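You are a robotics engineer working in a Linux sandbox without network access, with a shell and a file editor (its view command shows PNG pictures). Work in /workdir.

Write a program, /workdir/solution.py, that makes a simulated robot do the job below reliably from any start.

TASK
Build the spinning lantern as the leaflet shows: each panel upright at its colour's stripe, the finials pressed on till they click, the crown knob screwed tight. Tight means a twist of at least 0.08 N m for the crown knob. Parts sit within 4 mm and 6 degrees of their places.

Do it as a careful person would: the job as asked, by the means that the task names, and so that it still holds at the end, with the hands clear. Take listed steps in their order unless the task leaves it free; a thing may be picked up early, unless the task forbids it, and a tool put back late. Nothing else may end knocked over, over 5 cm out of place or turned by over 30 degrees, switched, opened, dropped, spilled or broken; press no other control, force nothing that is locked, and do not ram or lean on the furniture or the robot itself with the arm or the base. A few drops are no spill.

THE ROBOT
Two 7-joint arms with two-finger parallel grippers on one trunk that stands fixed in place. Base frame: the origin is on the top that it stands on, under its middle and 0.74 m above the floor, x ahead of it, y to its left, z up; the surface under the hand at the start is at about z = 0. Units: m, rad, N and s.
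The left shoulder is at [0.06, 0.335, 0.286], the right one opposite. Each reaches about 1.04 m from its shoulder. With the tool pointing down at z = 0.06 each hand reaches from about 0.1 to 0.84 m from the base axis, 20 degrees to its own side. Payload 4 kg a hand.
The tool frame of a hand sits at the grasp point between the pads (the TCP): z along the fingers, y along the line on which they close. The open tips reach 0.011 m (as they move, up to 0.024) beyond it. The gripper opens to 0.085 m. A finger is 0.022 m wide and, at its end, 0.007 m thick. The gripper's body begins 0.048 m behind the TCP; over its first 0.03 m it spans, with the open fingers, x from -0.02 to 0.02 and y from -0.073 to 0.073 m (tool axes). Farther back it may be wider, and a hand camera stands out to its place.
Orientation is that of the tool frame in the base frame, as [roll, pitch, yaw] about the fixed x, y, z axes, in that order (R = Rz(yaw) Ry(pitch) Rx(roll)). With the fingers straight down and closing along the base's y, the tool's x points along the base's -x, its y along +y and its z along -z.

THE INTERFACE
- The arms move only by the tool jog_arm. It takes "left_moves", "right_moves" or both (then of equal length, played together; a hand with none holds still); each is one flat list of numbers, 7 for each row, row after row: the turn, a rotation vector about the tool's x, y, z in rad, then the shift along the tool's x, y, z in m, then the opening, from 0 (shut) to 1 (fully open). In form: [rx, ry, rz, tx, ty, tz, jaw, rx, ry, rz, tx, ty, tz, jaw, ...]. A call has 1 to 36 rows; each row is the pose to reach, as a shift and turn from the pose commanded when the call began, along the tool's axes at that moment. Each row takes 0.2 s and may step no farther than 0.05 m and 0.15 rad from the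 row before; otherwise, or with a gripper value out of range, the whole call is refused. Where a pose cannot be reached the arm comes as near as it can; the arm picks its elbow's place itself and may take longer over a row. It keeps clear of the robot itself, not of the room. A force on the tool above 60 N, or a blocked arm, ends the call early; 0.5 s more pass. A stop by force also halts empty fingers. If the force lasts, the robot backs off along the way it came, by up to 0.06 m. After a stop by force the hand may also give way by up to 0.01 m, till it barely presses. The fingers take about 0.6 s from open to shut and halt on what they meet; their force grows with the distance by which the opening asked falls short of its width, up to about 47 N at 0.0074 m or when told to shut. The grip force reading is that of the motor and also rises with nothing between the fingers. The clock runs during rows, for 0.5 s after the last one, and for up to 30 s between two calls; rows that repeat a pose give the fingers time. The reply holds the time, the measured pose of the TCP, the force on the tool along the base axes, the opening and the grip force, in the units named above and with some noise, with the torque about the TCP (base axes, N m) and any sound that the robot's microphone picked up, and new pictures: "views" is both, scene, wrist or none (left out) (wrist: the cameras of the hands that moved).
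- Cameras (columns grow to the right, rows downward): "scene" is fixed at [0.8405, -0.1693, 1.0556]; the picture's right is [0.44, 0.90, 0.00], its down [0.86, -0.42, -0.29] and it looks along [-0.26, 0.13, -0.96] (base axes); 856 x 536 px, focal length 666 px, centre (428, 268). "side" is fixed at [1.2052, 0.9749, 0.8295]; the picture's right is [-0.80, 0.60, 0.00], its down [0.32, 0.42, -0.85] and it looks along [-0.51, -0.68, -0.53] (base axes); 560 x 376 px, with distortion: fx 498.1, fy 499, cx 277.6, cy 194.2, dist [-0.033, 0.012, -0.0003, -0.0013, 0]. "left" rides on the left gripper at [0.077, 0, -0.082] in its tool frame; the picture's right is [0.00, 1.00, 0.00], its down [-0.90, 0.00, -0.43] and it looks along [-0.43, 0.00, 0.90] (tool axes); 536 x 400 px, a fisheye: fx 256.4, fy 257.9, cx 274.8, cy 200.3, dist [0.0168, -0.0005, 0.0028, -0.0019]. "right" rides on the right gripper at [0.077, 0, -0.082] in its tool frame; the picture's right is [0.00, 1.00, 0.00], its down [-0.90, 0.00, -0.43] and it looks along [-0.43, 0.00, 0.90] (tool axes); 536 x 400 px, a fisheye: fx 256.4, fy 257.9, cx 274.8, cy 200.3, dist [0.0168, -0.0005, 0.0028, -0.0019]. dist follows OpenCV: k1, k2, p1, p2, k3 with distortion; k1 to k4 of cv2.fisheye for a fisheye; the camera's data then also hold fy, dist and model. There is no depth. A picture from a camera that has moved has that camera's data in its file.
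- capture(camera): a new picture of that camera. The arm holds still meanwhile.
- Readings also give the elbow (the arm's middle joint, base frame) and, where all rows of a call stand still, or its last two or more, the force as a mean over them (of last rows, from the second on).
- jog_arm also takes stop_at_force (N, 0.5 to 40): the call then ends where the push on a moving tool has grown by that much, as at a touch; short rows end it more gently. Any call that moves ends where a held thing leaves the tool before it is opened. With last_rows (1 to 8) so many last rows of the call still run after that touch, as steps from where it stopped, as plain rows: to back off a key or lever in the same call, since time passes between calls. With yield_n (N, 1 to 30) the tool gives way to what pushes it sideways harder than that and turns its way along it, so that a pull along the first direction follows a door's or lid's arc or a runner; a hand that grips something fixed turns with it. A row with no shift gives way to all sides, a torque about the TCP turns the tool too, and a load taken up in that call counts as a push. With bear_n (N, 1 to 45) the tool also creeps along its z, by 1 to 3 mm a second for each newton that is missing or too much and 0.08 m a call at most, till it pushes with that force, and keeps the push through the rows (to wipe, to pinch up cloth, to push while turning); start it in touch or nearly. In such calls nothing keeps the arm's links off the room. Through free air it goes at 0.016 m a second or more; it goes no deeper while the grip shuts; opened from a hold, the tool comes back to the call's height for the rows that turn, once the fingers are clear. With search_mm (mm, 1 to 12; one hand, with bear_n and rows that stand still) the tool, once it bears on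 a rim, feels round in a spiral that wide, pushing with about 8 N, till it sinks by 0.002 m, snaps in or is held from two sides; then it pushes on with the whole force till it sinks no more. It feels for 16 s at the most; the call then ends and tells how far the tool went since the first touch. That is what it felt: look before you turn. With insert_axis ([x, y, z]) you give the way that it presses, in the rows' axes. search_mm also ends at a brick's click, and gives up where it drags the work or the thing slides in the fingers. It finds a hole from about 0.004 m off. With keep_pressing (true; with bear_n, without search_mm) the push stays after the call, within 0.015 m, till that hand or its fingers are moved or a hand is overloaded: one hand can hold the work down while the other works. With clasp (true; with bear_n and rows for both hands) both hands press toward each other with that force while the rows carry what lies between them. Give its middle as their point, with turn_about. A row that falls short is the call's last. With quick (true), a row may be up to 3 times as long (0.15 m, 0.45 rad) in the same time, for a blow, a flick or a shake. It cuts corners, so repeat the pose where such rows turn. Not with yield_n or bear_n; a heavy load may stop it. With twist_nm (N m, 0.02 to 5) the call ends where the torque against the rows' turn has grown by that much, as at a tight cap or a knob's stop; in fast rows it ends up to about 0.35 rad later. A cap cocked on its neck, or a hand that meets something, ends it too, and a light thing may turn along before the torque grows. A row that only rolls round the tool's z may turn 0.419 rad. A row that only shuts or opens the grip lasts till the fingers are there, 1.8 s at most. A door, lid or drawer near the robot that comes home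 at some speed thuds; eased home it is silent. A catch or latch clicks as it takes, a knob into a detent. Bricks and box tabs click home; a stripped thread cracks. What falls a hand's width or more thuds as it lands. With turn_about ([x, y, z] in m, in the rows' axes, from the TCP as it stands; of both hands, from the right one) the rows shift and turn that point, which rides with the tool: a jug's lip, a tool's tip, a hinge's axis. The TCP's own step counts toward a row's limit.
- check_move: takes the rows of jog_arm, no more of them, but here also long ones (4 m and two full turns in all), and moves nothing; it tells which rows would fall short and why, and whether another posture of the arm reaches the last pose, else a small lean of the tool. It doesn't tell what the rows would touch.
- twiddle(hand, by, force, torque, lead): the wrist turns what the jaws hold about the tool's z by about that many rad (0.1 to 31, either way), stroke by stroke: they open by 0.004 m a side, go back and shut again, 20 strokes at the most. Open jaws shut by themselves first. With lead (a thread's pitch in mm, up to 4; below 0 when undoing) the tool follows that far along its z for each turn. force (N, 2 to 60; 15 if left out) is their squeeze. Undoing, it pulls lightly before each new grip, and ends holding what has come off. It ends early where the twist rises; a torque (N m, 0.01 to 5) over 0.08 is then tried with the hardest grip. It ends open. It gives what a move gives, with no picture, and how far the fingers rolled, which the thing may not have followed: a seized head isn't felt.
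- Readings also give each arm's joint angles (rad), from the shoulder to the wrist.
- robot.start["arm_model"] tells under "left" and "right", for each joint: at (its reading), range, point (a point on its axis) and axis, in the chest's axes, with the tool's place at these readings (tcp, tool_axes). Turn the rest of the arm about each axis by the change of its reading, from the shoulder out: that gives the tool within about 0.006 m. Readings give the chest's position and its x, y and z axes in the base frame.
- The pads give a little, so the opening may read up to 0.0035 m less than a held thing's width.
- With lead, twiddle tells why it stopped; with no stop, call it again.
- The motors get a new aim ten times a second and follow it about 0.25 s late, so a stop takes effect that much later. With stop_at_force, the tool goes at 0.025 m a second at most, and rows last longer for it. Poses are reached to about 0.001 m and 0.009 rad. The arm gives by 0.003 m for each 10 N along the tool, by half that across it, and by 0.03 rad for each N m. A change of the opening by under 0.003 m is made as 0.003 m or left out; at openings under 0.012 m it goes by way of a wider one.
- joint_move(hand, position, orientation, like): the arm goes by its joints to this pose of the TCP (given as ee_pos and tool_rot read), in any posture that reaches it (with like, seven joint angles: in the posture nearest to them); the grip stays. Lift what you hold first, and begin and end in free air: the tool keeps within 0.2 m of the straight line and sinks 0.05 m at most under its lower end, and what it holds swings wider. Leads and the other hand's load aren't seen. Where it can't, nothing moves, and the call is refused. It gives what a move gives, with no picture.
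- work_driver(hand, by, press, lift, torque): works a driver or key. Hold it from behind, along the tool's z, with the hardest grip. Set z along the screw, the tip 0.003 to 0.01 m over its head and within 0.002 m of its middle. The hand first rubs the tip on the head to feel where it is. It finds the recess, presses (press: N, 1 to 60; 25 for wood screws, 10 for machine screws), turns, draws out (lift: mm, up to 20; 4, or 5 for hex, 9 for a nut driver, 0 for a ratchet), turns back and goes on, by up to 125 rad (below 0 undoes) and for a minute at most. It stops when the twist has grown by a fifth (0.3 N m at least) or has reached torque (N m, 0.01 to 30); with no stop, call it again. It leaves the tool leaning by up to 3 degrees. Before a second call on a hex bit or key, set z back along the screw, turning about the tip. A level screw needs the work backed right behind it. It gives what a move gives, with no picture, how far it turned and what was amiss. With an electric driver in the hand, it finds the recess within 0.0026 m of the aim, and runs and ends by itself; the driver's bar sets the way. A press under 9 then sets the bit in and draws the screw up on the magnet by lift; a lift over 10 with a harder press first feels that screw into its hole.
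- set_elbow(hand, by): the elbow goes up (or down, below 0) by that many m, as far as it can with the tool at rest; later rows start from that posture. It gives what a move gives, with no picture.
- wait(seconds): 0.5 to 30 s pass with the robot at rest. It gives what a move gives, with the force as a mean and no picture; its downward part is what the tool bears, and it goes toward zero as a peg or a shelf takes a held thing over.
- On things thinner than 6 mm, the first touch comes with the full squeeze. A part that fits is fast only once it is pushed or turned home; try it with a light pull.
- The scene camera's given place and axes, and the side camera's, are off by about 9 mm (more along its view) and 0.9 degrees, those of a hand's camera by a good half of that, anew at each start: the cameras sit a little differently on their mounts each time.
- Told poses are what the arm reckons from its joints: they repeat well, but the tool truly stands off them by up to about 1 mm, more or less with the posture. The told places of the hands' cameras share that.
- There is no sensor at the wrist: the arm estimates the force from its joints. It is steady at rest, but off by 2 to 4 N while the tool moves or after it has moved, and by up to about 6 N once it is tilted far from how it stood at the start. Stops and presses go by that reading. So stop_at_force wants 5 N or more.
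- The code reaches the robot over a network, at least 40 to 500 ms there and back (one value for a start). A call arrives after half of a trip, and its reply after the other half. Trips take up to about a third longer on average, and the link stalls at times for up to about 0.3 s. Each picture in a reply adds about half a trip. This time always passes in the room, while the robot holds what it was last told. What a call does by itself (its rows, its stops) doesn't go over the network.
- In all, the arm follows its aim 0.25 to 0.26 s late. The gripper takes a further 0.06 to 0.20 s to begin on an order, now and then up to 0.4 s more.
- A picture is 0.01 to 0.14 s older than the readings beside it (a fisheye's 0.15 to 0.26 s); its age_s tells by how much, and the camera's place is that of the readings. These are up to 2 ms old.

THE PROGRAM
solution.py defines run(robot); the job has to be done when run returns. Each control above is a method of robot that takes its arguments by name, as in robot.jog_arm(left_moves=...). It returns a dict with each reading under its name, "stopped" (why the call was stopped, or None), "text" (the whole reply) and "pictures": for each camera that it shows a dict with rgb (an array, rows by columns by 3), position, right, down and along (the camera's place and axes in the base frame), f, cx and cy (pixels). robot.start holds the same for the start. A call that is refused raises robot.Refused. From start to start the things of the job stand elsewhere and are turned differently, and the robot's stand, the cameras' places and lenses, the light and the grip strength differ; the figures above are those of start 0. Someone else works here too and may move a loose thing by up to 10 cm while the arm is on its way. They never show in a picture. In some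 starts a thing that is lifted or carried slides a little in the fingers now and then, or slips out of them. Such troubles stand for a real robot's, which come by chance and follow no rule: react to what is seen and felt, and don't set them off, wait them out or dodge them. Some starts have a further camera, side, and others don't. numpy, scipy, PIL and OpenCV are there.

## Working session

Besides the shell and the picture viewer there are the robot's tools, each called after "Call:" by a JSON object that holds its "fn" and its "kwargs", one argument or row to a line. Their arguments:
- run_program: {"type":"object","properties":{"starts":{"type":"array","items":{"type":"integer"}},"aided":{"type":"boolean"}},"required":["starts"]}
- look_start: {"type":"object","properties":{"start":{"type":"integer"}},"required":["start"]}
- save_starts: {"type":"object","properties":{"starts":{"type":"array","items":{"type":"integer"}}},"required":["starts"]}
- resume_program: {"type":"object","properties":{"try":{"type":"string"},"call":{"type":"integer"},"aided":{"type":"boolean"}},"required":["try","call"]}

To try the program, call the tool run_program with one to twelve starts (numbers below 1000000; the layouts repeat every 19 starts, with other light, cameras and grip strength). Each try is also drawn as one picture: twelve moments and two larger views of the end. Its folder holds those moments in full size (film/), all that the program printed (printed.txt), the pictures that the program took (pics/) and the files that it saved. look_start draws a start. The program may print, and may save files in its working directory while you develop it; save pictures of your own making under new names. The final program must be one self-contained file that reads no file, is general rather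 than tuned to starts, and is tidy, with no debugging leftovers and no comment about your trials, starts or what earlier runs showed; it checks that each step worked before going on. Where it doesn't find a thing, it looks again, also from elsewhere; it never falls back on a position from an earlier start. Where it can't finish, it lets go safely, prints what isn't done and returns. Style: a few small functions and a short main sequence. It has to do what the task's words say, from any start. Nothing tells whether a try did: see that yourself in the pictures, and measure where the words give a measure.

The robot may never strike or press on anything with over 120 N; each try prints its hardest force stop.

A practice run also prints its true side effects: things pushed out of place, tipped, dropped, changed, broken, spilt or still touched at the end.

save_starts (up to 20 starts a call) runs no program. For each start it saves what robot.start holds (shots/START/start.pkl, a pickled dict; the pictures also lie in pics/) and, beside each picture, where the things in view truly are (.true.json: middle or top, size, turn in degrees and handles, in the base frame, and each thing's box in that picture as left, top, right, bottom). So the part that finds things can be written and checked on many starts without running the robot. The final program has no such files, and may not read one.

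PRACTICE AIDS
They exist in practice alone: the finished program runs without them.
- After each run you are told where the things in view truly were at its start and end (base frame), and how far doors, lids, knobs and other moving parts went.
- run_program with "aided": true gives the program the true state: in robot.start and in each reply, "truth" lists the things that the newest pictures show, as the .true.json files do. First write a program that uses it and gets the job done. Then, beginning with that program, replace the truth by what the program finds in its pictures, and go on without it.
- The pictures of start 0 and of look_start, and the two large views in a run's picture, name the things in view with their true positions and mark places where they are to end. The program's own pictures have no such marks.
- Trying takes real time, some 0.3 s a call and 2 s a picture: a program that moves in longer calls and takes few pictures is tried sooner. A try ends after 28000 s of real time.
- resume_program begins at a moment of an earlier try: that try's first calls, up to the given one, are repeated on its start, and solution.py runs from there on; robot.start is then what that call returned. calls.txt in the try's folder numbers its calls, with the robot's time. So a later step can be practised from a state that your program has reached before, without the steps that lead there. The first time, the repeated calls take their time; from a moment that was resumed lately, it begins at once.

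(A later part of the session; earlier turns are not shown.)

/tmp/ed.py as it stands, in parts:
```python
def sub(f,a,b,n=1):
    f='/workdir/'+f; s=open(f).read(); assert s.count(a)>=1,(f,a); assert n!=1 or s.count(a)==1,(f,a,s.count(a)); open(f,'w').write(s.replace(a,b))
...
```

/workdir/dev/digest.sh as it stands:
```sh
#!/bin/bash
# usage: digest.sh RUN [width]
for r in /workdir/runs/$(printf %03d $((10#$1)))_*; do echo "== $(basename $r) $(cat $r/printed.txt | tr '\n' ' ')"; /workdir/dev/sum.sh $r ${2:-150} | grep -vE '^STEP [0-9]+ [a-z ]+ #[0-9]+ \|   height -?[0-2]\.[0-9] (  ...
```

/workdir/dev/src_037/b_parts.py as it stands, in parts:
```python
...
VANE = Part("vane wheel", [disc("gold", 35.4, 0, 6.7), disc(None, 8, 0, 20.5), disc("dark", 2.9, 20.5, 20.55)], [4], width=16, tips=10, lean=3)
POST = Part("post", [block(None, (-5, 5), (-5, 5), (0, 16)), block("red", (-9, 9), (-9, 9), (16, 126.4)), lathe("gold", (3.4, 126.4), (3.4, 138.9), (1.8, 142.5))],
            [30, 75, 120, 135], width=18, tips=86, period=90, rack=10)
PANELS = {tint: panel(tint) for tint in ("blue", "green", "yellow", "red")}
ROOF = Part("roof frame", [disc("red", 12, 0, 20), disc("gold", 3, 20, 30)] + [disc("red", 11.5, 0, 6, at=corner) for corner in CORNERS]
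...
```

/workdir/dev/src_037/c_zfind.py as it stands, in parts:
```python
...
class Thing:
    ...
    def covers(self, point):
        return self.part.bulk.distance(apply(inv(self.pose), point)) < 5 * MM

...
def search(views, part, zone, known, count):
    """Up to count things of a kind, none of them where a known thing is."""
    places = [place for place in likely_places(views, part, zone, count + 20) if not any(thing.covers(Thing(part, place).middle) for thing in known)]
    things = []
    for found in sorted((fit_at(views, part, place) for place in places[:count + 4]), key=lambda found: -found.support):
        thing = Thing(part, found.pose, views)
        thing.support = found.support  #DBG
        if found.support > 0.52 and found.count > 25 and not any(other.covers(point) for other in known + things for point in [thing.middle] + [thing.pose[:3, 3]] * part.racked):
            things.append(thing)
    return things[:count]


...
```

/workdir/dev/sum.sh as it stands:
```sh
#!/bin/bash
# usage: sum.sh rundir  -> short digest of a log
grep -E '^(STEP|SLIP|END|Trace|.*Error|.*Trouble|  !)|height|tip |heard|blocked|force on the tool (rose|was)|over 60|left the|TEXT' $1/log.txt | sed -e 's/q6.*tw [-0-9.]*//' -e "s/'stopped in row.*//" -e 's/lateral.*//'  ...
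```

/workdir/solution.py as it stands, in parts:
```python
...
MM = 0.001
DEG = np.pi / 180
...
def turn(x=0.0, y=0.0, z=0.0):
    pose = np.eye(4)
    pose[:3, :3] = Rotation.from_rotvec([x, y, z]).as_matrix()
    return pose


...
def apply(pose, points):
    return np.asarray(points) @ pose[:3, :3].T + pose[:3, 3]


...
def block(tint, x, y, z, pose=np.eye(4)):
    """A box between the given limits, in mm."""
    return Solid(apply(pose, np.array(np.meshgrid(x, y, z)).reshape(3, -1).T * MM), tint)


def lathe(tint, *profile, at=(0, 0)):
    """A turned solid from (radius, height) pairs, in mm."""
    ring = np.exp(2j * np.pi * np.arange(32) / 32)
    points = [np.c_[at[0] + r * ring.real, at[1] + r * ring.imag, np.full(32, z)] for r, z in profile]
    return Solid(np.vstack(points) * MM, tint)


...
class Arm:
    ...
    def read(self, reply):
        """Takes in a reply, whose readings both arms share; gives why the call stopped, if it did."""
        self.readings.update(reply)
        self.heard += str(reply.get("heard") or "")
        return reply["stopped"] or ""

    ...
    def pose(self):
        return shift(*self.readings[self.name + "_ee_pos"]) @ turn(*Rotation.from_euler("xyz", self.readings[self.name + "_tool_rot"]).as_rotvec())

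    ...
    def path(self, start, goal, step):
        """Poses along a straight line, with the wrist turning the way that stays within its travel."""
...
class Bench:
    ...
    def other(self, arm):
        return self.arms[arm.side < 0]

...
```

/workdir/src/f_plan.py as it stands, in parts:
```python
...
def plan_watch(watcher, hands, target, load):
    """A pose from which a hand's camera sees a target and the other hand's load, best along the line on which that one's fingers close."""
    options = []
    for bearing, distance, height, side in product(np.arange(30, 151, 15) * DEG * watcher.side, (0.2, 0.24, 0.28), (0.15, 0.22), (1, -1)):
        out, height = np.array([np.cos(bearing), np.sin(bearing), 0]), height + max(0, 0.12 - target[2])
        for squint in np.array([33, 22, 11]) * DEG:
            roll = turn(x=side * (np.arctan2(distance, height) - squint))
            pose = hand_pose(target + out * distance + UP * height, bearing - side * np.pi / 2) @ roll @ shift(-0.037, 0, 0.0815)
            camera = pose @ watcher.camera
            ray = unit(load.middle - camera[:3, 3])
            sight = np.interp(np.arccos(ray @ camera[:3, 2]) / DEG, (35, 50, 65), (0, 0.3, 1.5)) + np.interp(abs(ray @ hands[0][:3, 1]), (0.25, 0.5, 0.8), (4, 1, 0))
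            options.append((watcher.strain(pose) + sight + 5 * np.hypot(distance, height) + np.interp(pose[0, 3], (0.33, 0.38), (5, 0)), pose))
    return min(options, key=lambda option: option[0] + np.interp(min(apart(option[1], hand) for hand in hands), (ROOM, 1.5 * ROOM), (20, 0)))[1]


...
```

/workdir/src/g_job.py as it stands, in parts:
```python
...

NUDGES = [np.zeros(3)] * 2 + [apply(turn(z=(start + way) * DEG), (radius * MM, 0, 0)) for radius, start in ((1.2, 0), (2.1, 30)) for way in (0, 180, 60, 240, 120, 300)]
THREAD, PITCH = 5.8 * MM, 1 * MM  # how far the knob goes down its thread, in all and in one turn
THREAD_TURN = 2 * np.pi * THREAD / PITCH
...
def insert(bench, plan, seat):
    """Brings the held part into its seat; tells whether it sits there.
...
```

```bash
cd /workdir; sed -n '178p;521p;1150p;1602p' solution.py; python3 - <<'E'
import sys; sys.path.insert(0,'/tmp')
from ed import *
sub('src/b_parts.py','''block("red", (-9, 9), (-9, 9), (16, 126.4)), lathe("gold", (3.4, 126.4), (3.4, 138.9), (1.8, 142.5))],
            [30,''','''block("red", (-9, 9), (-9, 9), (16, 126.4)),
                     lathe("gold", (3.4, 126.4), (3.4, 138.9), (1.8, 142.5))],
            [30,''')
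sub('src/c_zfind.py','''        if found.support > 0.52 and found.count > 25 and not any(other.covers(point) for other in known + things for point in [thing.middle] + [thing.pose[:3, 3]] * part.racked):
''','''        points = [thing.middle] + [thing.pose[:3, 3]] * part.racked
        if found.support > 0.52 and found.count > 25 and not any(other.covers(point) for other in known + things for point in points):
''')
sub('src/f_plan.py','''            sight = np.interp(np.arccos(ray @ camera[:3, 2]) / DEG, (35, 50, 65), (0, 0.3, 1.5)) + np.interp(abs(ray @ hands[0][:3, 1]), (0.25, 0.5, 0.8), (4, 1, 0))
''','''            sight = np.interp(np.arccos(ray @ camera[:3, 2]) / DEG, (35, 50, 65), (0, 0.3, 1.5))
            sight += np.interp(abs(ray @ hands[0][:3, 1]), (0.25, 0.5, 0.8), (4, 1, 0))
''')
sub('src/g_job.py','''NUDGES = [np.zeros(3)] * 2 + [apply(turn(z=(start + way) * DEG), (radius * MM, 0, 0)) for radius, start in ((1.2, 0), (2.1, 30)) for way in (0, 180, 60, 240, 120, 300)]''',
'''NUDGES = [np.zeros(3)] * 2 + [apply(turn(z=(start + way) * DEG), (radius * MM, 0, 0))
                              for radius, start in ((1.2, 0), (2.1, 30)) for way in (0, 180, 60, 240, 120, 300)]''')
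E
dev/build.sh final; awk 'length>160{print FILENAME": "FNR": "length}' solution.py
python3 - <<'E'
import ast,re
s=open('/workdir/solution.py').read(); t=ast.parse(s)
names=set()
for n in ast.walk(t):
    if isinstance(n,(ast.FunctionDef,ast.ClassDef)): names.add(n.name)
    if isinstance(n,(ast.Import,ast.ImportFrom)): names|={a.asname or a.name for a in n.names}
for n in t.body:
    if isinstance(n,ast.Assign):
        for x in ast.walk(n.targets[0]):
            if isinstance(x,ast.Name): names.add(x.id)
print([n for n in names if len(re.findall(r'\b'+re.escape(n)+r'\b',s))<2])
# undefined names
import builtins
defined=set(dir(builtins))|names
for n in ast.walk(t):
    if isinstance(n,ast.Name) and isinstance(n.ctx,ast.Store): defined.add(n.id)
    if isinstance(n,ast.arg): defined.add(n.arg)
    if isinstance(n,ast.ExceptHandler) and n.name: defined.add(n.name)
print({n.id for n in ast.walk(t) if isinstance(n,ast.Name) and n.id not in defined})
E
dev/build.sh dev/dbg.py; timeout 550 python3 dev/mock.py 16:50 9 20 2>&1 | tail -5 | cut -c1-200
```

```text
POST = Part("post", [block(None, (-5, 5), (-5, 5), (0, 16)), block("red", (-9, 9), (-9, 9), (16, 126.4)), lathe("gold", (3.4, 126.4), (3.4, 138.9), (1.8, 142.5))],
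        if found.support > 0.52 and found.count > 25 and not any(other.covers(point) for other in known + things for point in [thing.middle] + [thing.pose[:3, 3]] * part.racked):
            sight = np.interp(np.arccos(ray @ camera[:3, 2]) / DEG, (35, 50, 65), (0, 0.3, 1.5)) + np.interp(abs(ray @ hands[0][:3, 1]), (0.25, 0.5, 0.8), (4, 1, 0))
NUDGES = [np.zeros(3)] * 2 + [apply(turn(z=(start + way) * DEG), (radius * MM, 0, 0)) for radius, start in ((1.2, 0), (2.1, 30)) for way in (0, 180, 60, 240, 120, 300)]
1818 solution.py
['__call__', 'run']
set()
1925 solution.py
finial cpu 3.6 sim 36
finial cpu 3.7 sim 35
finial cpu 5.1 sim 60
finial cpu 5.2 sim 78
crown knob cpu 4.1 sim 72
```

```bash
cd /workdir; rm -rf dev/src_040; cp -r src dev/src_040
```

```text
(no output)
```

Call:
{"fn": "run_program", "kwargs": {
  "starts": [107,108,109,110,111,112,113,114,115,116,117,118]
}}

```text
start 107: the program ran to its end; ended at 1159 s after 494 calls; force stops 0; side effects: none; picture: runs/040_start107/film.png
truly, at the start (base frame, m): lantern plinth middle [0.555, 0.077, 0.013], turned 89.0 degrees; battery tea light middle [0.705, -0.122, 0.016], turned -44.0 degrees; battery tea light middle [0.712, -0.243, 0.014], turned 155.0 degrees; lantern spindle middle [0.565, 0.216, 0.068], turned 92.0 degrees; picture drum middle [0.627, -0.059, 0.025], turned -104.0 degrees; vane wheel middle [0.478, -0.103, 0.018], turned -52.0 degrees; grooved post middle [0.669, 0.22, 0.082], turned 92.0 degrees; grooved post middle [0.617, 0.218, 0.082], turned 92.0 degrees; grooved post middle [0.513, 0.214, 0.082], turned 92.0 degrees; grooved post middle [0.461, 0.212, 0.082], turned 92.0 degrees; red lantern panel middle [0.65, -0.275, 0.061], turned 90.0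 degrees; yellow lantern panel middle [0.592, -0.275, 0.061], turned 90.0 degrees; green lantern panel middle [0.534, -0.275, 0.061], turned 90.0 degrees; blue lantern panel middle [0.476, -0.275, 0.061], turned 90.0 degrees; roof frame middle [0.461, 0.394, 0.023], turned -168.0 degrees; corner finial middle [0.643, 0.258, 0.016], turned 60.0 degrees
truly, at the end (base frame, m): lantern plinth middle [0.555, 0.077, 0.013], turned 89.0 degrees; battery tea light middle [0.556, 0.105, 0.029], turned -39.0 degrees; battery tea light middle [0.555, 0.049, 0.029], turned -91.0 degrees; lantern spindle middle [0.555, 0.077, 0.068], turned 30.0 degrees; picture drum middle [0.555, 0.077, 0.091], turned -149.0 degrees; vane wheel middle [0.555, 0.077, 0.121], turned 21.0 degrees; grooved post middle [0.609, 0.021, 0.081], turned 90.0 degrees; grooved post middle [0.611, 0.131, 0.081], turned 91.0 degrees; grooved post middle [0.499, 0.022, 0.081], turned 90.0 degrees; grooved post middle [0.501, 0.133, 0.081], turned 91.0 degrees; red lantern panel middle [0.61, 0.075, 0.079], turned -91.0 degrees; yellow lantern panel middle [0.556, 0.132, 0.079], turned 179.0 degrees; green lantern panel middle [0.499, 0.078, 0.079], turned 89.0 degrees; blue lantern panel middle [0.553, 0.021, 0.079], turned 179.0 degrees; roof frame middle [0.555, 0.077, 0.151], turned 180.0 degrees; corner finial middle [0.501, 0.133, 0.153], turned -122.0 degrees

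start 108: the program ran to its end; ended at 1165 s after 456 calls; force stops 0; side effects: none; picture: runs/040_start108/film.png
truly, at the start (base frame, m): lantern plinth middle [0.568, 0.111, 0.013], turned 165.0 degrees; battery tea light middle [0.704, -0.277, 0.016], turned -13.0 degrees; battery tea light middle [0.705, -0.21, 0.016], turned 71.0 degrees; lantern spindle middle [0.565, 0.27, 0.068], turned 90.0 degrees; picture drum middle [0.632, -0.064, 0.028], turned 90.0 degrees; vane wheel middle [0.487, -0.09, 0.018], turned 90.0 degrees; grooved post middle [0.669, 0.27, 0.082], turned 90.0 degrees; grooved post middle [0.617, 0.27, 0.082], turned 90.0 degrees; grooved post middle [0.513, 0.27, 0.082], turned 90.0 degrees; grooved post middle [0.461, 0.27, 0.082], turned 90.0 degrees; red lantern panel middle [0.65, -0.225, 0.061], turned 90.0 degrees; yellow lantern panel middle [0.592, -0.225, 0.061], turned 90.0 degrees; green lantern panel middle [0.534, -0.225, 0.061], turned 90.0 degrees; blue lantern panel middle [0.476, -0.225, 0.061], turned 90.0 degrees; roof frame middle [0.456, 0.472, 0.023], turned -159.0 degrees; corner finial middle [0.67, 0.33, 0.019], turned 90.0 degrees
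truly, at the end (base frame, m): lantern plinth middle [0.568, 0.111, 0.013], turned 165.0 degrees; battery tea light middle [0.542, 0.118, 0.029], turned 28.0 degrees; battery tea light middle [0.595, 0.104, 0.029], turned 60.0 degrees; lantern spindle middle [0.568, 0.111, 0.068], turned 28.0 degrees; picture drum middle [0.568, 0.111, 0.091], turned 109.0 degrees; vane wheel middle [0.568, 0.111, 0.121], turned 168.0 degrees; grooved post middle [0.606, 0.043, 0.081], turned 75.0 degrees; grooved post middle [0.635, 0.15, 0.081], turned 76.0 degrees; grooved post middle [0.529, 0.178, 0.081], turned 76.0 degrees; grooved post middle [0.5, 0.072, 0.081], turned 76.0 degrees; red lantern panel middle [0.582, 0.164, 0.079], turned 165.0 degrees; yellow lantern panel middle [0.515, 0.126, 0.079], turned -105.0 degrees; green lantern panel middle [0.553, 0.058, 0.079], turned 165.0 degrees; blue lantern panel middle [0.621, 0.097, 0.079], turned -105.0 degrees; roof frame middle [0.567, 0.112, 0.151], turned 165.0 degrees; corner finial middle [0.635, 0.15, 0.153], turned 79.0 degrees

start 109: the program ran to its end; ended at 1168 s after 428 calls; force stops 0; side effects: none; picture: runs/040_start109/film.png
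truly, at the start (base frame, m): lantern plinth middle [0.546, 0.014, 0.013], turned -7.0 degrees; battery tea light middle [0.693, -0.232, 0.019], turned -177.0 degrees; battery tea light middle [0.703, -0.17, 0.019], turned 43.0 degrees; lantern spindle middle [0.557, 0.168, 0.068], turned 88.0 degrees; picture drum middle [0.612, -0.173, 0.028], turned -177.0 degrees; vane wheel middle [0.513, -0.144, 0.018], turned -165.0 degrees; grooved post middle [0.661, 0.165, 0.082], turned 88.0 degrees; grooved post middle [0.609, 0.166, 0.082], turned 88.0 degrees; grooved post middle [0.505, 0.169, 0.082], turned 88.0 degrees; grooved post middle [0.453, 0.171, 0.082], turned 88.0 degrees; red lantern panel middle [0.683, -0.32, 0.061], turned 89.0 degrees; yellow lantern panel middle [0.625, -0.319, 0.061], turned 89.0 degrees; green lantern panel middle [0.567, -0.318, 0.061], turned 89.0 degrees; blue lantern panel middle [0.509, -0.316, 0.061], turned 89.0 degrees; roof frame middle [0.48, 0.359, 0.023], turned -144.0 degrees; corner finial middle [0.664, 0.225, 0.019], turned 88.0 degrees
truly, at the end (base frame, m): lantern plinth middle [0.546, 0.014, 0.013], turned -7.0 degrees; battery tea light middle [0.518, 0.018, 0.029], turned 35.0 degrees; battery tea light middle [0.574, 0.011, 0.029], turned 56.0 degrees; lantern spindle middle [0.546, 0.015, 0.068], turned -149.0 degrees; picture drum middle [0.546, 0.015, 0.091], turned -154.0 degrees; vane wheel middle [0.546, 0.014, 0.121], turned -151.0 degrees; grooved post middle [0.593, -0.047, 0.081], turned 84.0 degrees; grooved post middle [0.484, -0.033, 0.081], turned 82.0 degrees; grooved post middle [0.607, 0.062, 0.081], turned 83.0 degrees; grooved post middle [0.498, 0.076, 0.081], turned 83.0 degrees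; red lantern panel middle [0.538, -0.04, 0.079], turned 172.0 degrees; yellow lantern panel middle [0.6, 0.007, 0.079], turned -98.0 degrees; green lantern panel middle [0.553, 0.069, 0.079], turned 172.0 degrees; blue lantern panel middle [0.491, 0.022, 0.079], turned 82.0 degrees; roof frame middle [0.546, 0.014, 0.151], turned 173.0 degrees; corner finial middle [0.484, -0.033, 0.153], turned 69.0 degrees

start 110: the program ran to its end; ended at 1078 s after 442 calls; force stops 0; side effects: none; picture: runs/040_start110/film.png
truly, at the start (base frame, m): lantern plinth middle [0.57, 0.019, 0.013], turned 165.0 degrees; battery tea light middle [0.695, -0.383, 0.015], turned 20.0 degrees; battery tea light middle [0.67, -0.186, 0.019], turned 22.0 degrees; lantern spindle middle [0.552, 0.168, 0.068], turned 88.0 degrees; picture drum middle [0.594, -0.136, 0.028], turned -138.0 degrees; vane wheel middle [0.495, -0.141, 0.018], turned 162.0 degrees; grooved post middle [0.656, 0.164, 0.082], turned 88.0 degrees; grooved post middle [0.604, 0.166, 0.082], turned 88.0 degrees; grooved post middle [0.5, 0.169, 0.082], turned 88.0 degrees; grooved post middle [0.448, 0.171, 0.082], turned 88.0 degrees; red lantern panel middle [0.642, -0.324, 0.061], turned 87.0 degrees; yellow lantern panel middle [0.584, -0.322, 0.061], turned 87.0 degrees; green lantern panel middle [0.526, -0.319, 0.061], turned 87.0 degrees; blue lantern panel middle [0.468, -0.316, 0.061], turned 87.0 degrees; roof frame middle [0.51, 0.364, 0.023], turned 71.0 degrees; corner finial middle [0.659, 0.224, 0.019], turned 88.0 degrees
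truly, at the end (base frame, m): lantern plinth middle [0.57, 0.019, 0.013], turned 165.0 degrees; battery tea light middle [0.596, 0.012, 0.029], turned -1.0 degrees; battery tea light middle [0.543, 0.026, 0.029], turned -13.0 degrees; lantern spindle middle [0.57, 0.019, 0.068], turned 23.0 degrees; picture drum middle [0.57, 0.019, 0.091], turned -123.0 degrees; vane wheel middle [0.57, 0.019, 0.121], turned 162.0 degrees; grooved post middle [0.637, 0.059, 0.081], turned 75.0 degrees; grooved post middle [0.609, -0.048, 0.081], turned 76.0 degrees; grooved post middle [0.53, 0.086, 0.081], turned 75.0 degrees; grooved post middle [0.503, -0.02, 0.081], turned 76.0 degrees; red lantern panel middle [0.584, 0.073, 0.079], turned 165.0 degrees; yellow lantern panel middle [0.516, 0.034, 0.079], turned 75.0 degrees; green lantern panel middle [0.555, -0.034, 0.079], turned -15.0 degrees; blue lantern panel middle [0.623, 0.006, 0.079], turned -105.0 degrees; roof frame middle [0.57, 0.02, 0.151], turned -14.0 degrees; corner finial middle [0.609, -0.048, 0.153], turned 56.0 degrees

start 111: the program ran to its end; ended at 1144 s after 459 calls; force stops 0; side effects: none; picture: runs/040_start111/film.png
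truly, at the start (base frame, m): lantern plinth middle [0.499, 0.002, 0.013], turned 103.0 degrees; battery tea light middle [0.648, -0.403, 0.011], turned -113.0 degrees; battery tea light middle [0.705, -0.23, 0.015], turned -89.0 degrees; lantern spindle middle [0.563, 0.162, 0.068], turned 89.0 degrees; picture drum middle [0.582, -0.141, 0.028], turned -16.0 degrees; vane wheel middle [0.486, -0.153, 0.018], turned 159.0 degrees; grooved post middle [0.667, 0.16, 0.082], turned 89.0 degrees; grooved post middle [0.615, 0.161, 0.082], turned 89.0 degrees; grooved post middle [0.511, 0.163, 0.082], turned 89.0 degrees; grooved post middle [0.459, 0.165, 0.082], turned 89.0 degrees; red lantern panel middle [0.648, -0.318, 0.061], turned 89.0 degrees; yellow lantern panel middle [0.59, -0.318, 0.061], turned 89.0 degrees; green lantern panel middle [0.532, -0.317, 0.061], turned 89.0 degrees; blue lantern panel middle [0.474, -0.316, 0.061], turned 89.0 degrees; roof frame middle [0.483, 0.337, 0.023], turned 104.0 degrees; corner finial middle [0.656, 0.224, 0.016], turned -94.0 degrees
truly, at the end (base frame, m): lantern plinth middle [0.499, 0.002, 0.013], turned 103.0 degrees; battery tea light middle [0.505, -0.025, 0.029], turned 31.0 degrees; battery tea light middle [0.494, 0.03, 0.029], turned -93.0 degrees; lantern spindle middle [0.499, 0.002, 0.068], turned 23.0 degrees; picture drum middle [0.499, 0.003, 0.091], turned 44.0 degrees; vane wheel middle [0.5, 0.003, 0.121], turned 177.0 degrees; grooved post middle [0.565, -0.04, 0.081], turned 13.0 degrees; grooved post middle [0.434, 0.044, 0.081], turned 12.0 degrees; grooved post middle [0.541, 0.068, 0.081], turned 104.0 degrees; grooved post middle [0.457, -0.063, 0.081], turned 13.0 degrees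; red lantern panel middle [0.553, 0.014, 0.079], turned -78.0 degrees; yellow lantern panel middle [0.488, 0.056, 0.079], turned 12.0 degrees; green lantern panel middle [0.445, -0.01, 0.079], turned 102.0 degrees; blue lantern panel middle [0.511, -0.052, 0.079], turned 12.0 degrees; roof frame middle [0.499, 0.002, 0.151], turned 103.0 degrees; corner finial middle [0.541, 0.068, 0.153], turned 133.0 degrees

start 112: the program ran to its end; ended at 1284 s after 500 calls; force stops 0; side effects: none; picture: runs/040_start112/film.png
truly, at the start (base frame, m): lantern plinth middle [0.498, -0.002, 0.013], turned 90.0 degrees; battery tea light middle [0.693, -0.253, 0.019], turned -31.0 degrees; battery tea light middle [0.675, -0.162, 0.019], turned 0.0 degrees; lantern spindle middle [0.572, 0.164, 0.068], turned 94.0 degrees; picture drum middle [0.587, -0.19, 0.028], turned 90.0 degrees; vane wheel middle [0.448, -0.142, 0.018], turned -159.0 degrees; grooved post middle [0.676, 0.172, 0.082], turned 94.0 degrees; grooved post middle [0.624, 0.168, 0.082], turned 94.0 degrees; grooved post middle [0.521, 0.161, 0.082], turned 94.0 degrees; grooved post middle [0.469, 0.157, 0.082], turned 94.0 degrees; red lantern panel middle [0.65, -0.325, 0.061], turned 90.0 degrees; yellow lantern panel middle [0.592, -0.325, 0.061], turned 90.0 degrees; green lantern panel middle [0.534, -0.325, 0.061], turned 90.0 degrees; blue lantern panel middle [0.476, -0.325, 0.061], turned 90.0 degrees; roof frame middle [0.486, 0.347, 0.023], turned -73.0 degrees; corner finial middle [0.669, 0.214, 0.016], turned -173.0 degrees
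truly, at the end (base frame, m): lantern plinth middle [0.498, -0.002, 0.013], turned 90.0 degrees; battery tea light middle [0.498, -0.03, 0.029], turned -46.0 degrees; battery tea light middle [0.498, 0.027, 0.029], turned 20.0 degrees; lantern spindle middle [0.497, -0.001, 0.068], turned 47.0 degrees; picture drum middle [0.498, -0.001, 0.091], turned 114.0 degrees; vane wheel middle [0.498, -0.002, 0.121], turned -81.0 degrees; grooved post middle [0.553, -0.056, 0.081], turned 92.0 degrees; grooved post middle [0.442, 0.053, 0.081], turned 90.0 degrees; grooved post middle [0.552, 0.054, 0.081], turned 91.0 degrees; grooved post middle [0.443, -0.057, 0.081], turned 2.0 degrees; red lantern panel middle [0.553, 0.0, 0.079], turned -89.0 degrees; yellow lantern panel middle [0.497, 0.054, 0.079], turned 1.0 degrees; green lantern panel middle [0.443, -0.001, 0.079], turned 90.0 degrees; blue lantern panel middle [0.498, -0.057, 0.079], turned 1.0 degrees; roof frame middle [0.498, -0.001, 0.151], turned -89.0 degrees; corner finial middle [0.442, 0.053, 0.153], turned 121.0 degrees

start 113: the program ran to its end; ended at 1153 s after 454 calls; force stops 0; side effects: none; picture: runs/040_start113/film.png
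truly, at the start (base frame, m): lantern plinth middle [0.493, 0.022, 0.013], turned 101.0 degrees; battery tea light middle [0.622, -0.217, 0.019], turned -172.0 degrees; battery tea light middle [0.559, -0.233, 0.019], turned 95.0 degrees; lantern spindle middle [0.565, 0.17, 0.068], turned 90.0 degrees; picture drum middle [0.649, -0.081, 0.02], turned -4.0 degrees; vane wheel middle [0.505, -0.148, 0.018], turned 44.0 degrees; grooved post middle [0.669, 0.17, 0.082], turned 90.0 degrees; grooved post middle [0.617, 0.17, 0.082], turned 90.0 degrees; grooved post middle [0.513, 0.17, 0.082], turned 90.0 degrees; grooved post middle [0.461, 0.17, 0.082], turned 90.0 degrees; red lantern panel middle [0.65, -0.325, 0.061], turned 90.0 degrees; yellow lantern panel middle [0.592, -0.325, 0.061], turned 90.0 degrees; green lantern panel middle [0.534, -0.325, 0.061], turned 90.0 degrees; blue lantern panel middle [0.476, -0.325, 0.061], turned 90.0 degrees; roof frame middle [0.466, 0.333, 0.023], turned 87.0 degrees; corner finial middle [0.67, 0.23, 0.019], turned 90.0 degrees
truly, at the end (base frame, m): lantern plinth middle [0.493, 0.022, 0.013], turned 100.0 degrees; battery tea light middle [0.488, 0.049, 0.029], turned 133.0 degrees; battery tea light middle [0.498, -0.005, 0.029], turned 61.0 degrees; lantern spindle middle [0.493, 0.023, 0.068], turned 24.0 degrees; picture drum middle [0.493, 0.022, 0.091], turned 21.0 degrees; vane wheel middle [0.493, 0.022, 0.121], turned 51.0 degrees; grooved post middle [0.557, -0.022, 0.081], turned 10.0 degrees; grooved post middle [0.448, -0.042, 0.081], turned 11.0 degrees; grooved post middle [0.537, 0.086, 0.081], turned 100.0 degrees; grooved post middle [0.429, 0.066, 0.081], turned 10.0 degrees; red lantern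 panel middle [0.547, 0.031, 0.079], turned -80.0 degrees; yellow lantern panel middle [0.484, 0.076, 0.079], turned 10.0 degrees; green lantern panel middle [0.439, 0.013, 0.079], turned 99.0 degrees; blue lantern panel middle [0.502, -0.032, 0.079], turned 9.0 degrees; roof frame middle [0.493, 0.023, 0.151], turned 10.0 degrees; corner finial middle [0.537, 0.086, 0.153], turned 60.0 degrees

start 114: the program ran to its end; ended at 1153 s after 452 calls; force stops 0; side effects: none; picture: runs/040_start114/film.png
truly, at the start (base frame, m): lantern plinth middle [0.578, -0.002, 0.013], turned -10.0 degrees; battery tea light middle [0.665, -0.22, 0.019], turned 90.0 degrees; battery tea light middle [0.707, -0.144, 0.015], turned 28.0 degrees; lantern spindle middle [0.534, 0.158, 0.068], turned 89.0 degrees; picture drum middle [0.588, -0.147, 0.028], turned -58.0 degrees; vane wheel middle [0.487, -0.19, 0.018], turned 90.0 degrees; grooved post middle [0.638, 0.156, 0.082], turned 89.0 degrees; grooved post middle [0.586, 0.157, 0.082], turned 89.0 degrees; grooved post middle [0.482, 0.16, 0.082], turned 89.0 degrees; grooved post middle [0.43, 0.161, 0.082], turned 89.0 degrees; red lantern panel middle [0.65, -0.325, 0.061], turned 90.0 degrees; yellow lantern panel middle [0.592, -0.325, 0.061], turned 90.0 degrees; green lantern panel middle [0.534, -0.325, 0.061], turned 90.0 degrees; blue lantern panel middle [0.476, -0.325, 0.061], turned 90.0 degrees; roof frame middle [0.482, 0.391, 0.023], turned -143.0 degrees; corner finial middle [0.641, 0.216, 0.019], turned 89.0 degrees
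truly, at the end (base frame, m): lantern plinth middle [0.578, -0.002, 0.013], turned -10.0 degrees; battery tea light middle [0.607, -0.006, 0.029], turned 173.0 degrees; battery tea light middle [0.55, 0.003, 0.029], turned 23.0 degrees; lantern spindle middle [0.579, -0.002, 0.068], turned 20.0 degrees; picture drum middle [0.579, -0.002, 0.091], turned -37.0 degrees; vane wheel middle [0.578, -0.002, 0.121], turned 149.0 degrees; grooved post middle [0.623, -0.066, 0.081], turned 81.0 degrees; grooved post middle [0.642, 0.042, 0.081], turned 80.0 degrees; grooved post middle [0.515, -0.047, 0.081], turned 80.0 degrees; grooved post middle [0.534, 0.062, 0.081], turned 80.0 degrees; red lantern panel middle [0.569, -0.057, 0.079], turned 170.0 degrees; yellow lantern panel middle [0.633, -0.012, 0.079], turned -100.0 degrees; green lantern panel middle [0.588, 0.052, 0.079], turned 169.0 degrees; blue lantern panel middle [0.524, 0.008, 0.079], turned 80.0 degrees; roof frame middle [0.578, -0.002, 0.151], turned 81.0 degrees; corner finial middle [0.642, 0.042, 0.153], turned 112.0 degrees

start 115: the program ran to its end; ended at 1067 s after 440 calls; force stops 0; side effects: none; picture: runs/040_start115/film.png
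truly, at the start (base frame, m): lantern plinth middle [0.541, 0.108, 0.013], turned -58.0 degrees; battery tea light middle [0.444, -0.273, 0.016], turned 33.0 degrees; battery tea light middle [0.669, -0.111, 0.019], turned -17.0 degrees; lantern spindle middle [0.565, 0.27, 0.068], turned 90.0 degrees; picture drum middle [0.6, -0.087, 0.028], turned 91.0 degrees; vane wheel middle [0.466, -0.074, 0.018], turned 86.0 degrees; grooved post middle [0.669, 0.27, 0.082], turned 90.0 degrees; grooved post middle [0.617, 0.27, 0.082], turned 90.0 degrees; grooved post middle [0.513, 0.27, 0.082], turned 90.0 degrees; grooved post middle [0.461, 0.27, 0.082], turned 90.0 degrees; red lantern panel middle [0.666, -0.22, 0.061], turned 91.0 degrees; yellow lantern panel middle [0.608, -0.222, 0.061], turned 91.0 degrees; green lantern panel middle [0.55, -0.223, 0.061], turned 91.0 degrees; blue lantern panel middle [0.492, -0.224, 0.061], turned 91.0 degrees; roof frame middle [0.48, 0.479, 0.023], turned -144.0 degrees; corner finial middle [0.67, 0.33, 0.019], turned 90.0 degrees
truly, at the end (base frame, m): lantern plinth middle [0.541, 0.108, 0.013], turned -58.0 degrees; battery tea light middle [0.525, 0.131, 0.029], turned -26.0 degrees; battery tea light middle [0.556, 0.085, 0.029], turned 72.0 degrees; lantern spindle middle [0.541, 0.108, 0.068], turned 32.0 degrees; picture drum middle [0.542, 0.109, 0.091], turned 84.0 degrees; vane wheel middle [0.541, 0.108, 0.121], turned 68.0 degrees; grooved post middle [0.465, 0.125, 0.081], turned 32.0 degrees; grooved post middle [0.524, 0.032, 0.081], turned 32.0 degrees; grooved post middle [0.617, 0.091, 0.081], turned 32.0 degrees; grooved post middle [0.558, 0.184, 0.081], turned 33.0 degrees; red lantern panel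 middle [0.494, 0.079, 0.079], turned 122.0 degrees; yellow lantern panel middle [0.57, 0.061, 0.079], turned -148.0 degrees; green lantern panel middle [0.587, 0.138, 0.079], turned 123.0 degrees; blue lantern panel middle [0.511, 0.154, 0.079], turned -147.0 degrees; roof frame middle [0.541, 0.109, 0.151], turned 122.0 degrees; corner finial middle [0.557, 0.185, 0.153], turned 78.0 degrees

start 116: the program ran to its end; ended at 1063 s after 438 calls; force stops 0; side effects: none; picture: runs/040_start116/film.png
truly, at the start (base frame, m): lantern plinth middle [0.605, 0.013, 0.013], turned 18.0 degrees; battery tea light middle [0.704, -0.327, 0.016], turned -134.0 degrees; battery tea light middle [0.683, -0.226, 0.019], turned 95.0 degrees; lantern spindle middle [0.547, 0.165, 0.068], turned 89.0 degrees; picture drum middle [0.587, -0.19, 0.028], turned 90.0 degrees; vane wheel middle [0.501, -0.176, 0.018], turned 71.0 degrees; grooved post middle [0.651, 0.163, 0.082], turned 89.0 degrees; grooved post middle [0.599, 0.164, 0.082], turned 89.0 degrees; grooved post middle [0.495, 0.166, 0.082], turned 89.0 degrees; grooved post middle [0.443, 0.167, 0.082], turned 89.0 degrees; red lantern panel middle [0.65, -0.325, 0.061], turned 90.0 degrees; yellow lantern panel middle [0.592, -0.325, 0.061], turned 90.0 degrees; green lantern panel middle [0.534, -0.325, 0.061], turned 90.0 degrees; blue lantern panel middle [0.476, -0.325, 0.061], turned 90.0 degrees; roof frame middle [0.468, 0.355, 0.023], turned -79.0 degrees; corner finial middle [0.653, 0.223, 0.019], turned 89.0 degrees
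truly, at the end (base frame, m): lantern plinth middle [0.604, 0.013, 0.013], turned 17.0 degrees; battery tea light middle [0.578, 0.004, 0.029], turned -46.0 degrees; battery tea light middle [0.63, 0.022, 0.029], turned -158.0 degrees; lantern spindle middle [0.605, 0.014, 0.068], turned 27.0 degrees; picture drum middle [0.605, 0.014, 0.091], turned 68.0 degrees; vane wheel middle [0.604, 0.013, 0.121], turned 41.0 degrees; grooved post middle [0.673, -0.023, 0.081], turned 19.0 degrees; grooved post middle [0.568, -0.056, 0.081], turned 107.0 degrees; grooved post middle [0.641, 0.082, 0.081], turned 107.0 degrees; grooved post middle [0.536, 0.05, 0.081], turned 17.0 degrees; red lantern panel middle [0.621, -0.04, 0.079], turned -163.0 degrees; yellow lantern panel middle [0.658, 0.029, 0.079], turned -73.0 degrees; green lantern panel middle [0.589, 0.066, 0.079], turned -163.0 degrees; blue lantern panel middle [0.552, -0.002, 0.079], turned 107.0 degrees; roof frame middle [0.605, 0.013, 0.151], turned 107.0 degrees; corner finial middle [0.536, 0.05, 0.153], turned 82.0 degrees

start 117: the program ran to its end; ended at 1223 s after 536 calls; force stops 0; side effects: none; picture: runs/040_start117/film.png
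truly, at the start (base frame, m): lantern plinth middle [0.555, 0.004, 0.013], turned 25.0 degrees; battery tea light middle [0.678, -0.187, 0.019], turned -101.0 degrees; battery tea light middle [0.705, -0.293, 0.016], turned 168.0 degrees; lantern spindle middle [0.565, 0.17, 0.068], turned 90.0 degrees; picture drum middle [0.581, -0.187, 0.028], turned 94.0 degrees; vane wheel middle [0.476, -0.166, 0.018], turned -178.0 degrees; grooved post middle [0.669, 0.17, 0.082], turned 90.0 degrees; grooved post middle [0.617, 0.17, 0.082], turned 90.0 degrees; grooved post middle [0.513, 0.17, 0.082], turned 90.0 degrees; grooved post middle [0.461, 0.17, 0.082], turned 90.0 degrees; red lantern panel middle [0.653, -0.317, 0.061], turned 94.0 degrees; yellow lantern panel middle [0.595, -0.321, 0.061], turned 94.0 degrees; green lantern panel middle [0.537, -0.325, 0.061], turned 94.0 degrees; blue lantern panel middle [0.479, -0.328, 0.061], turned 94.0 degrees; roof frame middle [0.503, 0.294, 0.023], turned 63.0 degrees; corner finial middle [0.67, 0.23, 0.019], turned 90.0 degrees
truly, at the end (base frame, m): lantern plinth middle [0.556, 0.004, 0.013], turned 25.0 degrees; battery tea light middle [0.582, 0.016, 0.029], turned -10.0 degrees; battery tea light middle [0.53, -0.008, 0.029], turned -173.0 degrees; lantern spindle middle [0.555, 0.004, 0.068], turned 71.0 degrees; picture drum middle [0.556, 0.004, 0.091], turned 94.0 degrees; vane wheel middle [0.555, 0.003, 0.121], turned -162.0 degrees; grooved post middle [0.628, -0.023, 0.081], turned 24.0 degrees; grooved post middle [0.482, 0.03, 0.081], turned 26.0 degrees; grooved post middle [0.529, -0.069, 0.081], turned 25.0 degrees; grooved post middle [0.582, 0.077, 0.081], turned 25.0 degrees; red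 lantern panel middle [0.578, -0.046, 0.079], turned -155.0 degrees; yellow lantern panel middle [0.606, 0.027, 0.079], turned 114.0 degrees; green lantern panel middle [0.532, 0.054, 0.079], turned -156.0 degrees; blue lantern panel middle [0.505, -0.019, 0.079], turned -66.0 degrees; roof frame middle [0.555, 0.004, 0.151], turned 25.0 degrees; corner finial middle [0.529, -0.069, 0.153], turned 64.0 degrees

start 118: the program ran to its end; ended at 1174 s after 471 calls; force stops 0; side effects: none; picture: runs/040_start118/film.png
truly, at the start (base frame, m): lantern plinth middle [0.502, 0.002, 0.013], turned 179.0 degrees; battery tea light middle [0.681, -0.216, 0.019], turned -13.0 degrees; battery tea light middle [0.693, -0.388, 0.019], turned -105.0 degrees; lantern spindle middle [0.563, 0.162, 0.068], turned 97.0 degrees; picture drum middle [0.637, -0.044, 0.02], turned -147.0 degrees; vane wheel middle [0.487, -0.19, 0.018], turned 90.0 degrees; grooved post middle [0.666, 0.174, 0.082], turned 97.0 degrees; grooved post middle [0.615, 0.168, 0.082], turned 97.0 degrees; grooved post middle [0.511, 0.156, 0.082], turned 97.0 degrees; grooved post middle [0.46, 0.15, 0.082], turned 97.0 degrees; red lantern panel middle [0.65, -0.325, 0.061], turned 90.0 degrees; yellow lantern panel middle [0.592, -0.325, 0.061], turned 90.0 degrees; green lantern panel middle [0.534, -0.325, 0.061], turned 90.0 degrees; blue lantern panel middle [0.476, -0.325, 0.061], turned 90.0 degrees; roof frame middle [0.491, 0.299, 0.023], turned 97.0 degrees; corner finial middle [0.639, 0.234, 0.016], turned -116.0 degrees
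truly, at the end (base frame, m): lantern plinth middle [0.502, 0.002, 0.013], turned 179.0 degrees; battery tea light middle [0.475, 0.003, 0.029], turned 4.0 degrees; battery tea light middle [0.53, 0.001, 0.029], turned -44.0 degrees; lantern spindle middle [0.502, 0.002, 0.068], turned 78.0 degrees; picture drum middle [0.503, 0.002, 0.091], turned -104.0 degrees; vane wheel middle [0.502, 0.002, 0.121], turned 113.0 degrees; grooved post middle [0.555, -0.054, 0.081], turned -1.0 degrees; grooved post middle [0.558, 0.056, 0.081], turned 89.0 degrees; grooved post middle [0.446, -0.052, 0.081], turned 90.0 degrees; grooved post middle [0.449, 0.059, 0.081], turned 88.0 degrees; red lantern panel middle [0.504, 0.057, 0.079], turned 179.0 degrees; yellow lantern panel middle [0.447, 0.004, 0.079], turned 88.0 degrees; green lantern panel middle [0.5, -0.053, 0.079], turned -2.0 degrees; blue lantern panel middle [0.557, 0.001, 0.079], turned 88.0 degrees; roof frame middle [0.502, 0.003, 0.151], turned 89.0 degrees; corner finial middle [0.558, 0.056, 0.153], turned 34.0 degrees
```

```bash
cd /workdir; dev/digest.sh 40 150
```

```text
== 040_start107 

STEP 17 finial #398
     ! not sighted or grabbed |   height 1.6  |   tip at 0.7 roll 15.708 roll 12.566 roll 8.762 TIGHT
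   END wall 2412
== 040_start108 

STEP 1 tea light #79 |   height 4.8  |   height -1.2 
STEP 18 crown knob #412
     ! not sighted or grabbed |   height 0.3  roll 15.708 roll 12.566 roll 8.884 TIGHT
   END wall 2593
== 040_start109 

STEP 3 drum #114 |   height 54.8 
     ! caught; now height 55.4 |   height -1.2  roll 15.708 roll 12.566 roll 9.442 TIGHT
   END wall 2425
== 040_start110 
 roll 15.708 roll 12.566 roll 8.884 TIGHT
   END wall 2354
== 040_start111 

STEP 0 tea light #65
     ! grab failed
     ! not sighted or grabbed |   height -0.9 
STEP 3 drum #127 |   height -5.4  roll 16.057 roll 12.566 roll 8.587 TIGHT
   END wall 2460
== 040_start112 

STEP 0 tea light #64
     ! not sighted or grabbed |   height -0.4  roll 15.708 roll 12.566 roll 8.762 TIGHT
   END wall 2678
== 040_start113 
 roll 16.057 roll 12.566 roll 8.762 TIGHT
   END wall 2506
== 040_start114 

STEP 3 drum #113 |   height -6.1  roll 15.359 roll 12.741 roll 9.774 TIGHT
   END wall 2463
== 040_start115 

STEP 0 tea light #64 |   height 4.7  |   height -0.7 
STEP 3 drum #115 |   height -4.2  roll 15.882 roll 12.566 roll 8.762 TIGHT
   END wall 2256
== 040_start116 
 roll 15.708 roll 15.708 roll 6.301 TIGHT
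   END wall 2239
== 040_start117 

STEP 1 tea light #80 |   height 5.7  |   height -0.7 
STEP 3 drum #117 |   height 54.9 
     ! caught; now height 54.7 |   height 54.7 
     ! caught; now height 54.7 |   height 54.8 
     ! caught; now height 54.7 |   height -1.5 
STEP 5 post #177 |   height 15.0 
     ! caught; now height 15.2 |   height 15.0 
     ! caught; now height 15.2 |   height 17.3 
     ! caught; now height 17.4 |   height 0.1 
STEP 6 post #223 |   height 18.2 
     ! caught; now height 18.2 |   height 1.8  roll 15.533 roll 12.741 roll 9.652 TIGHT
   END wall 2664
== 040_start118 

STEP 3 drum #108
     ! not sighted or grabbed |   height -5.1  roll 16.057 roll 12.566 roll 8.762 TIGHT
   END wall 2492
```

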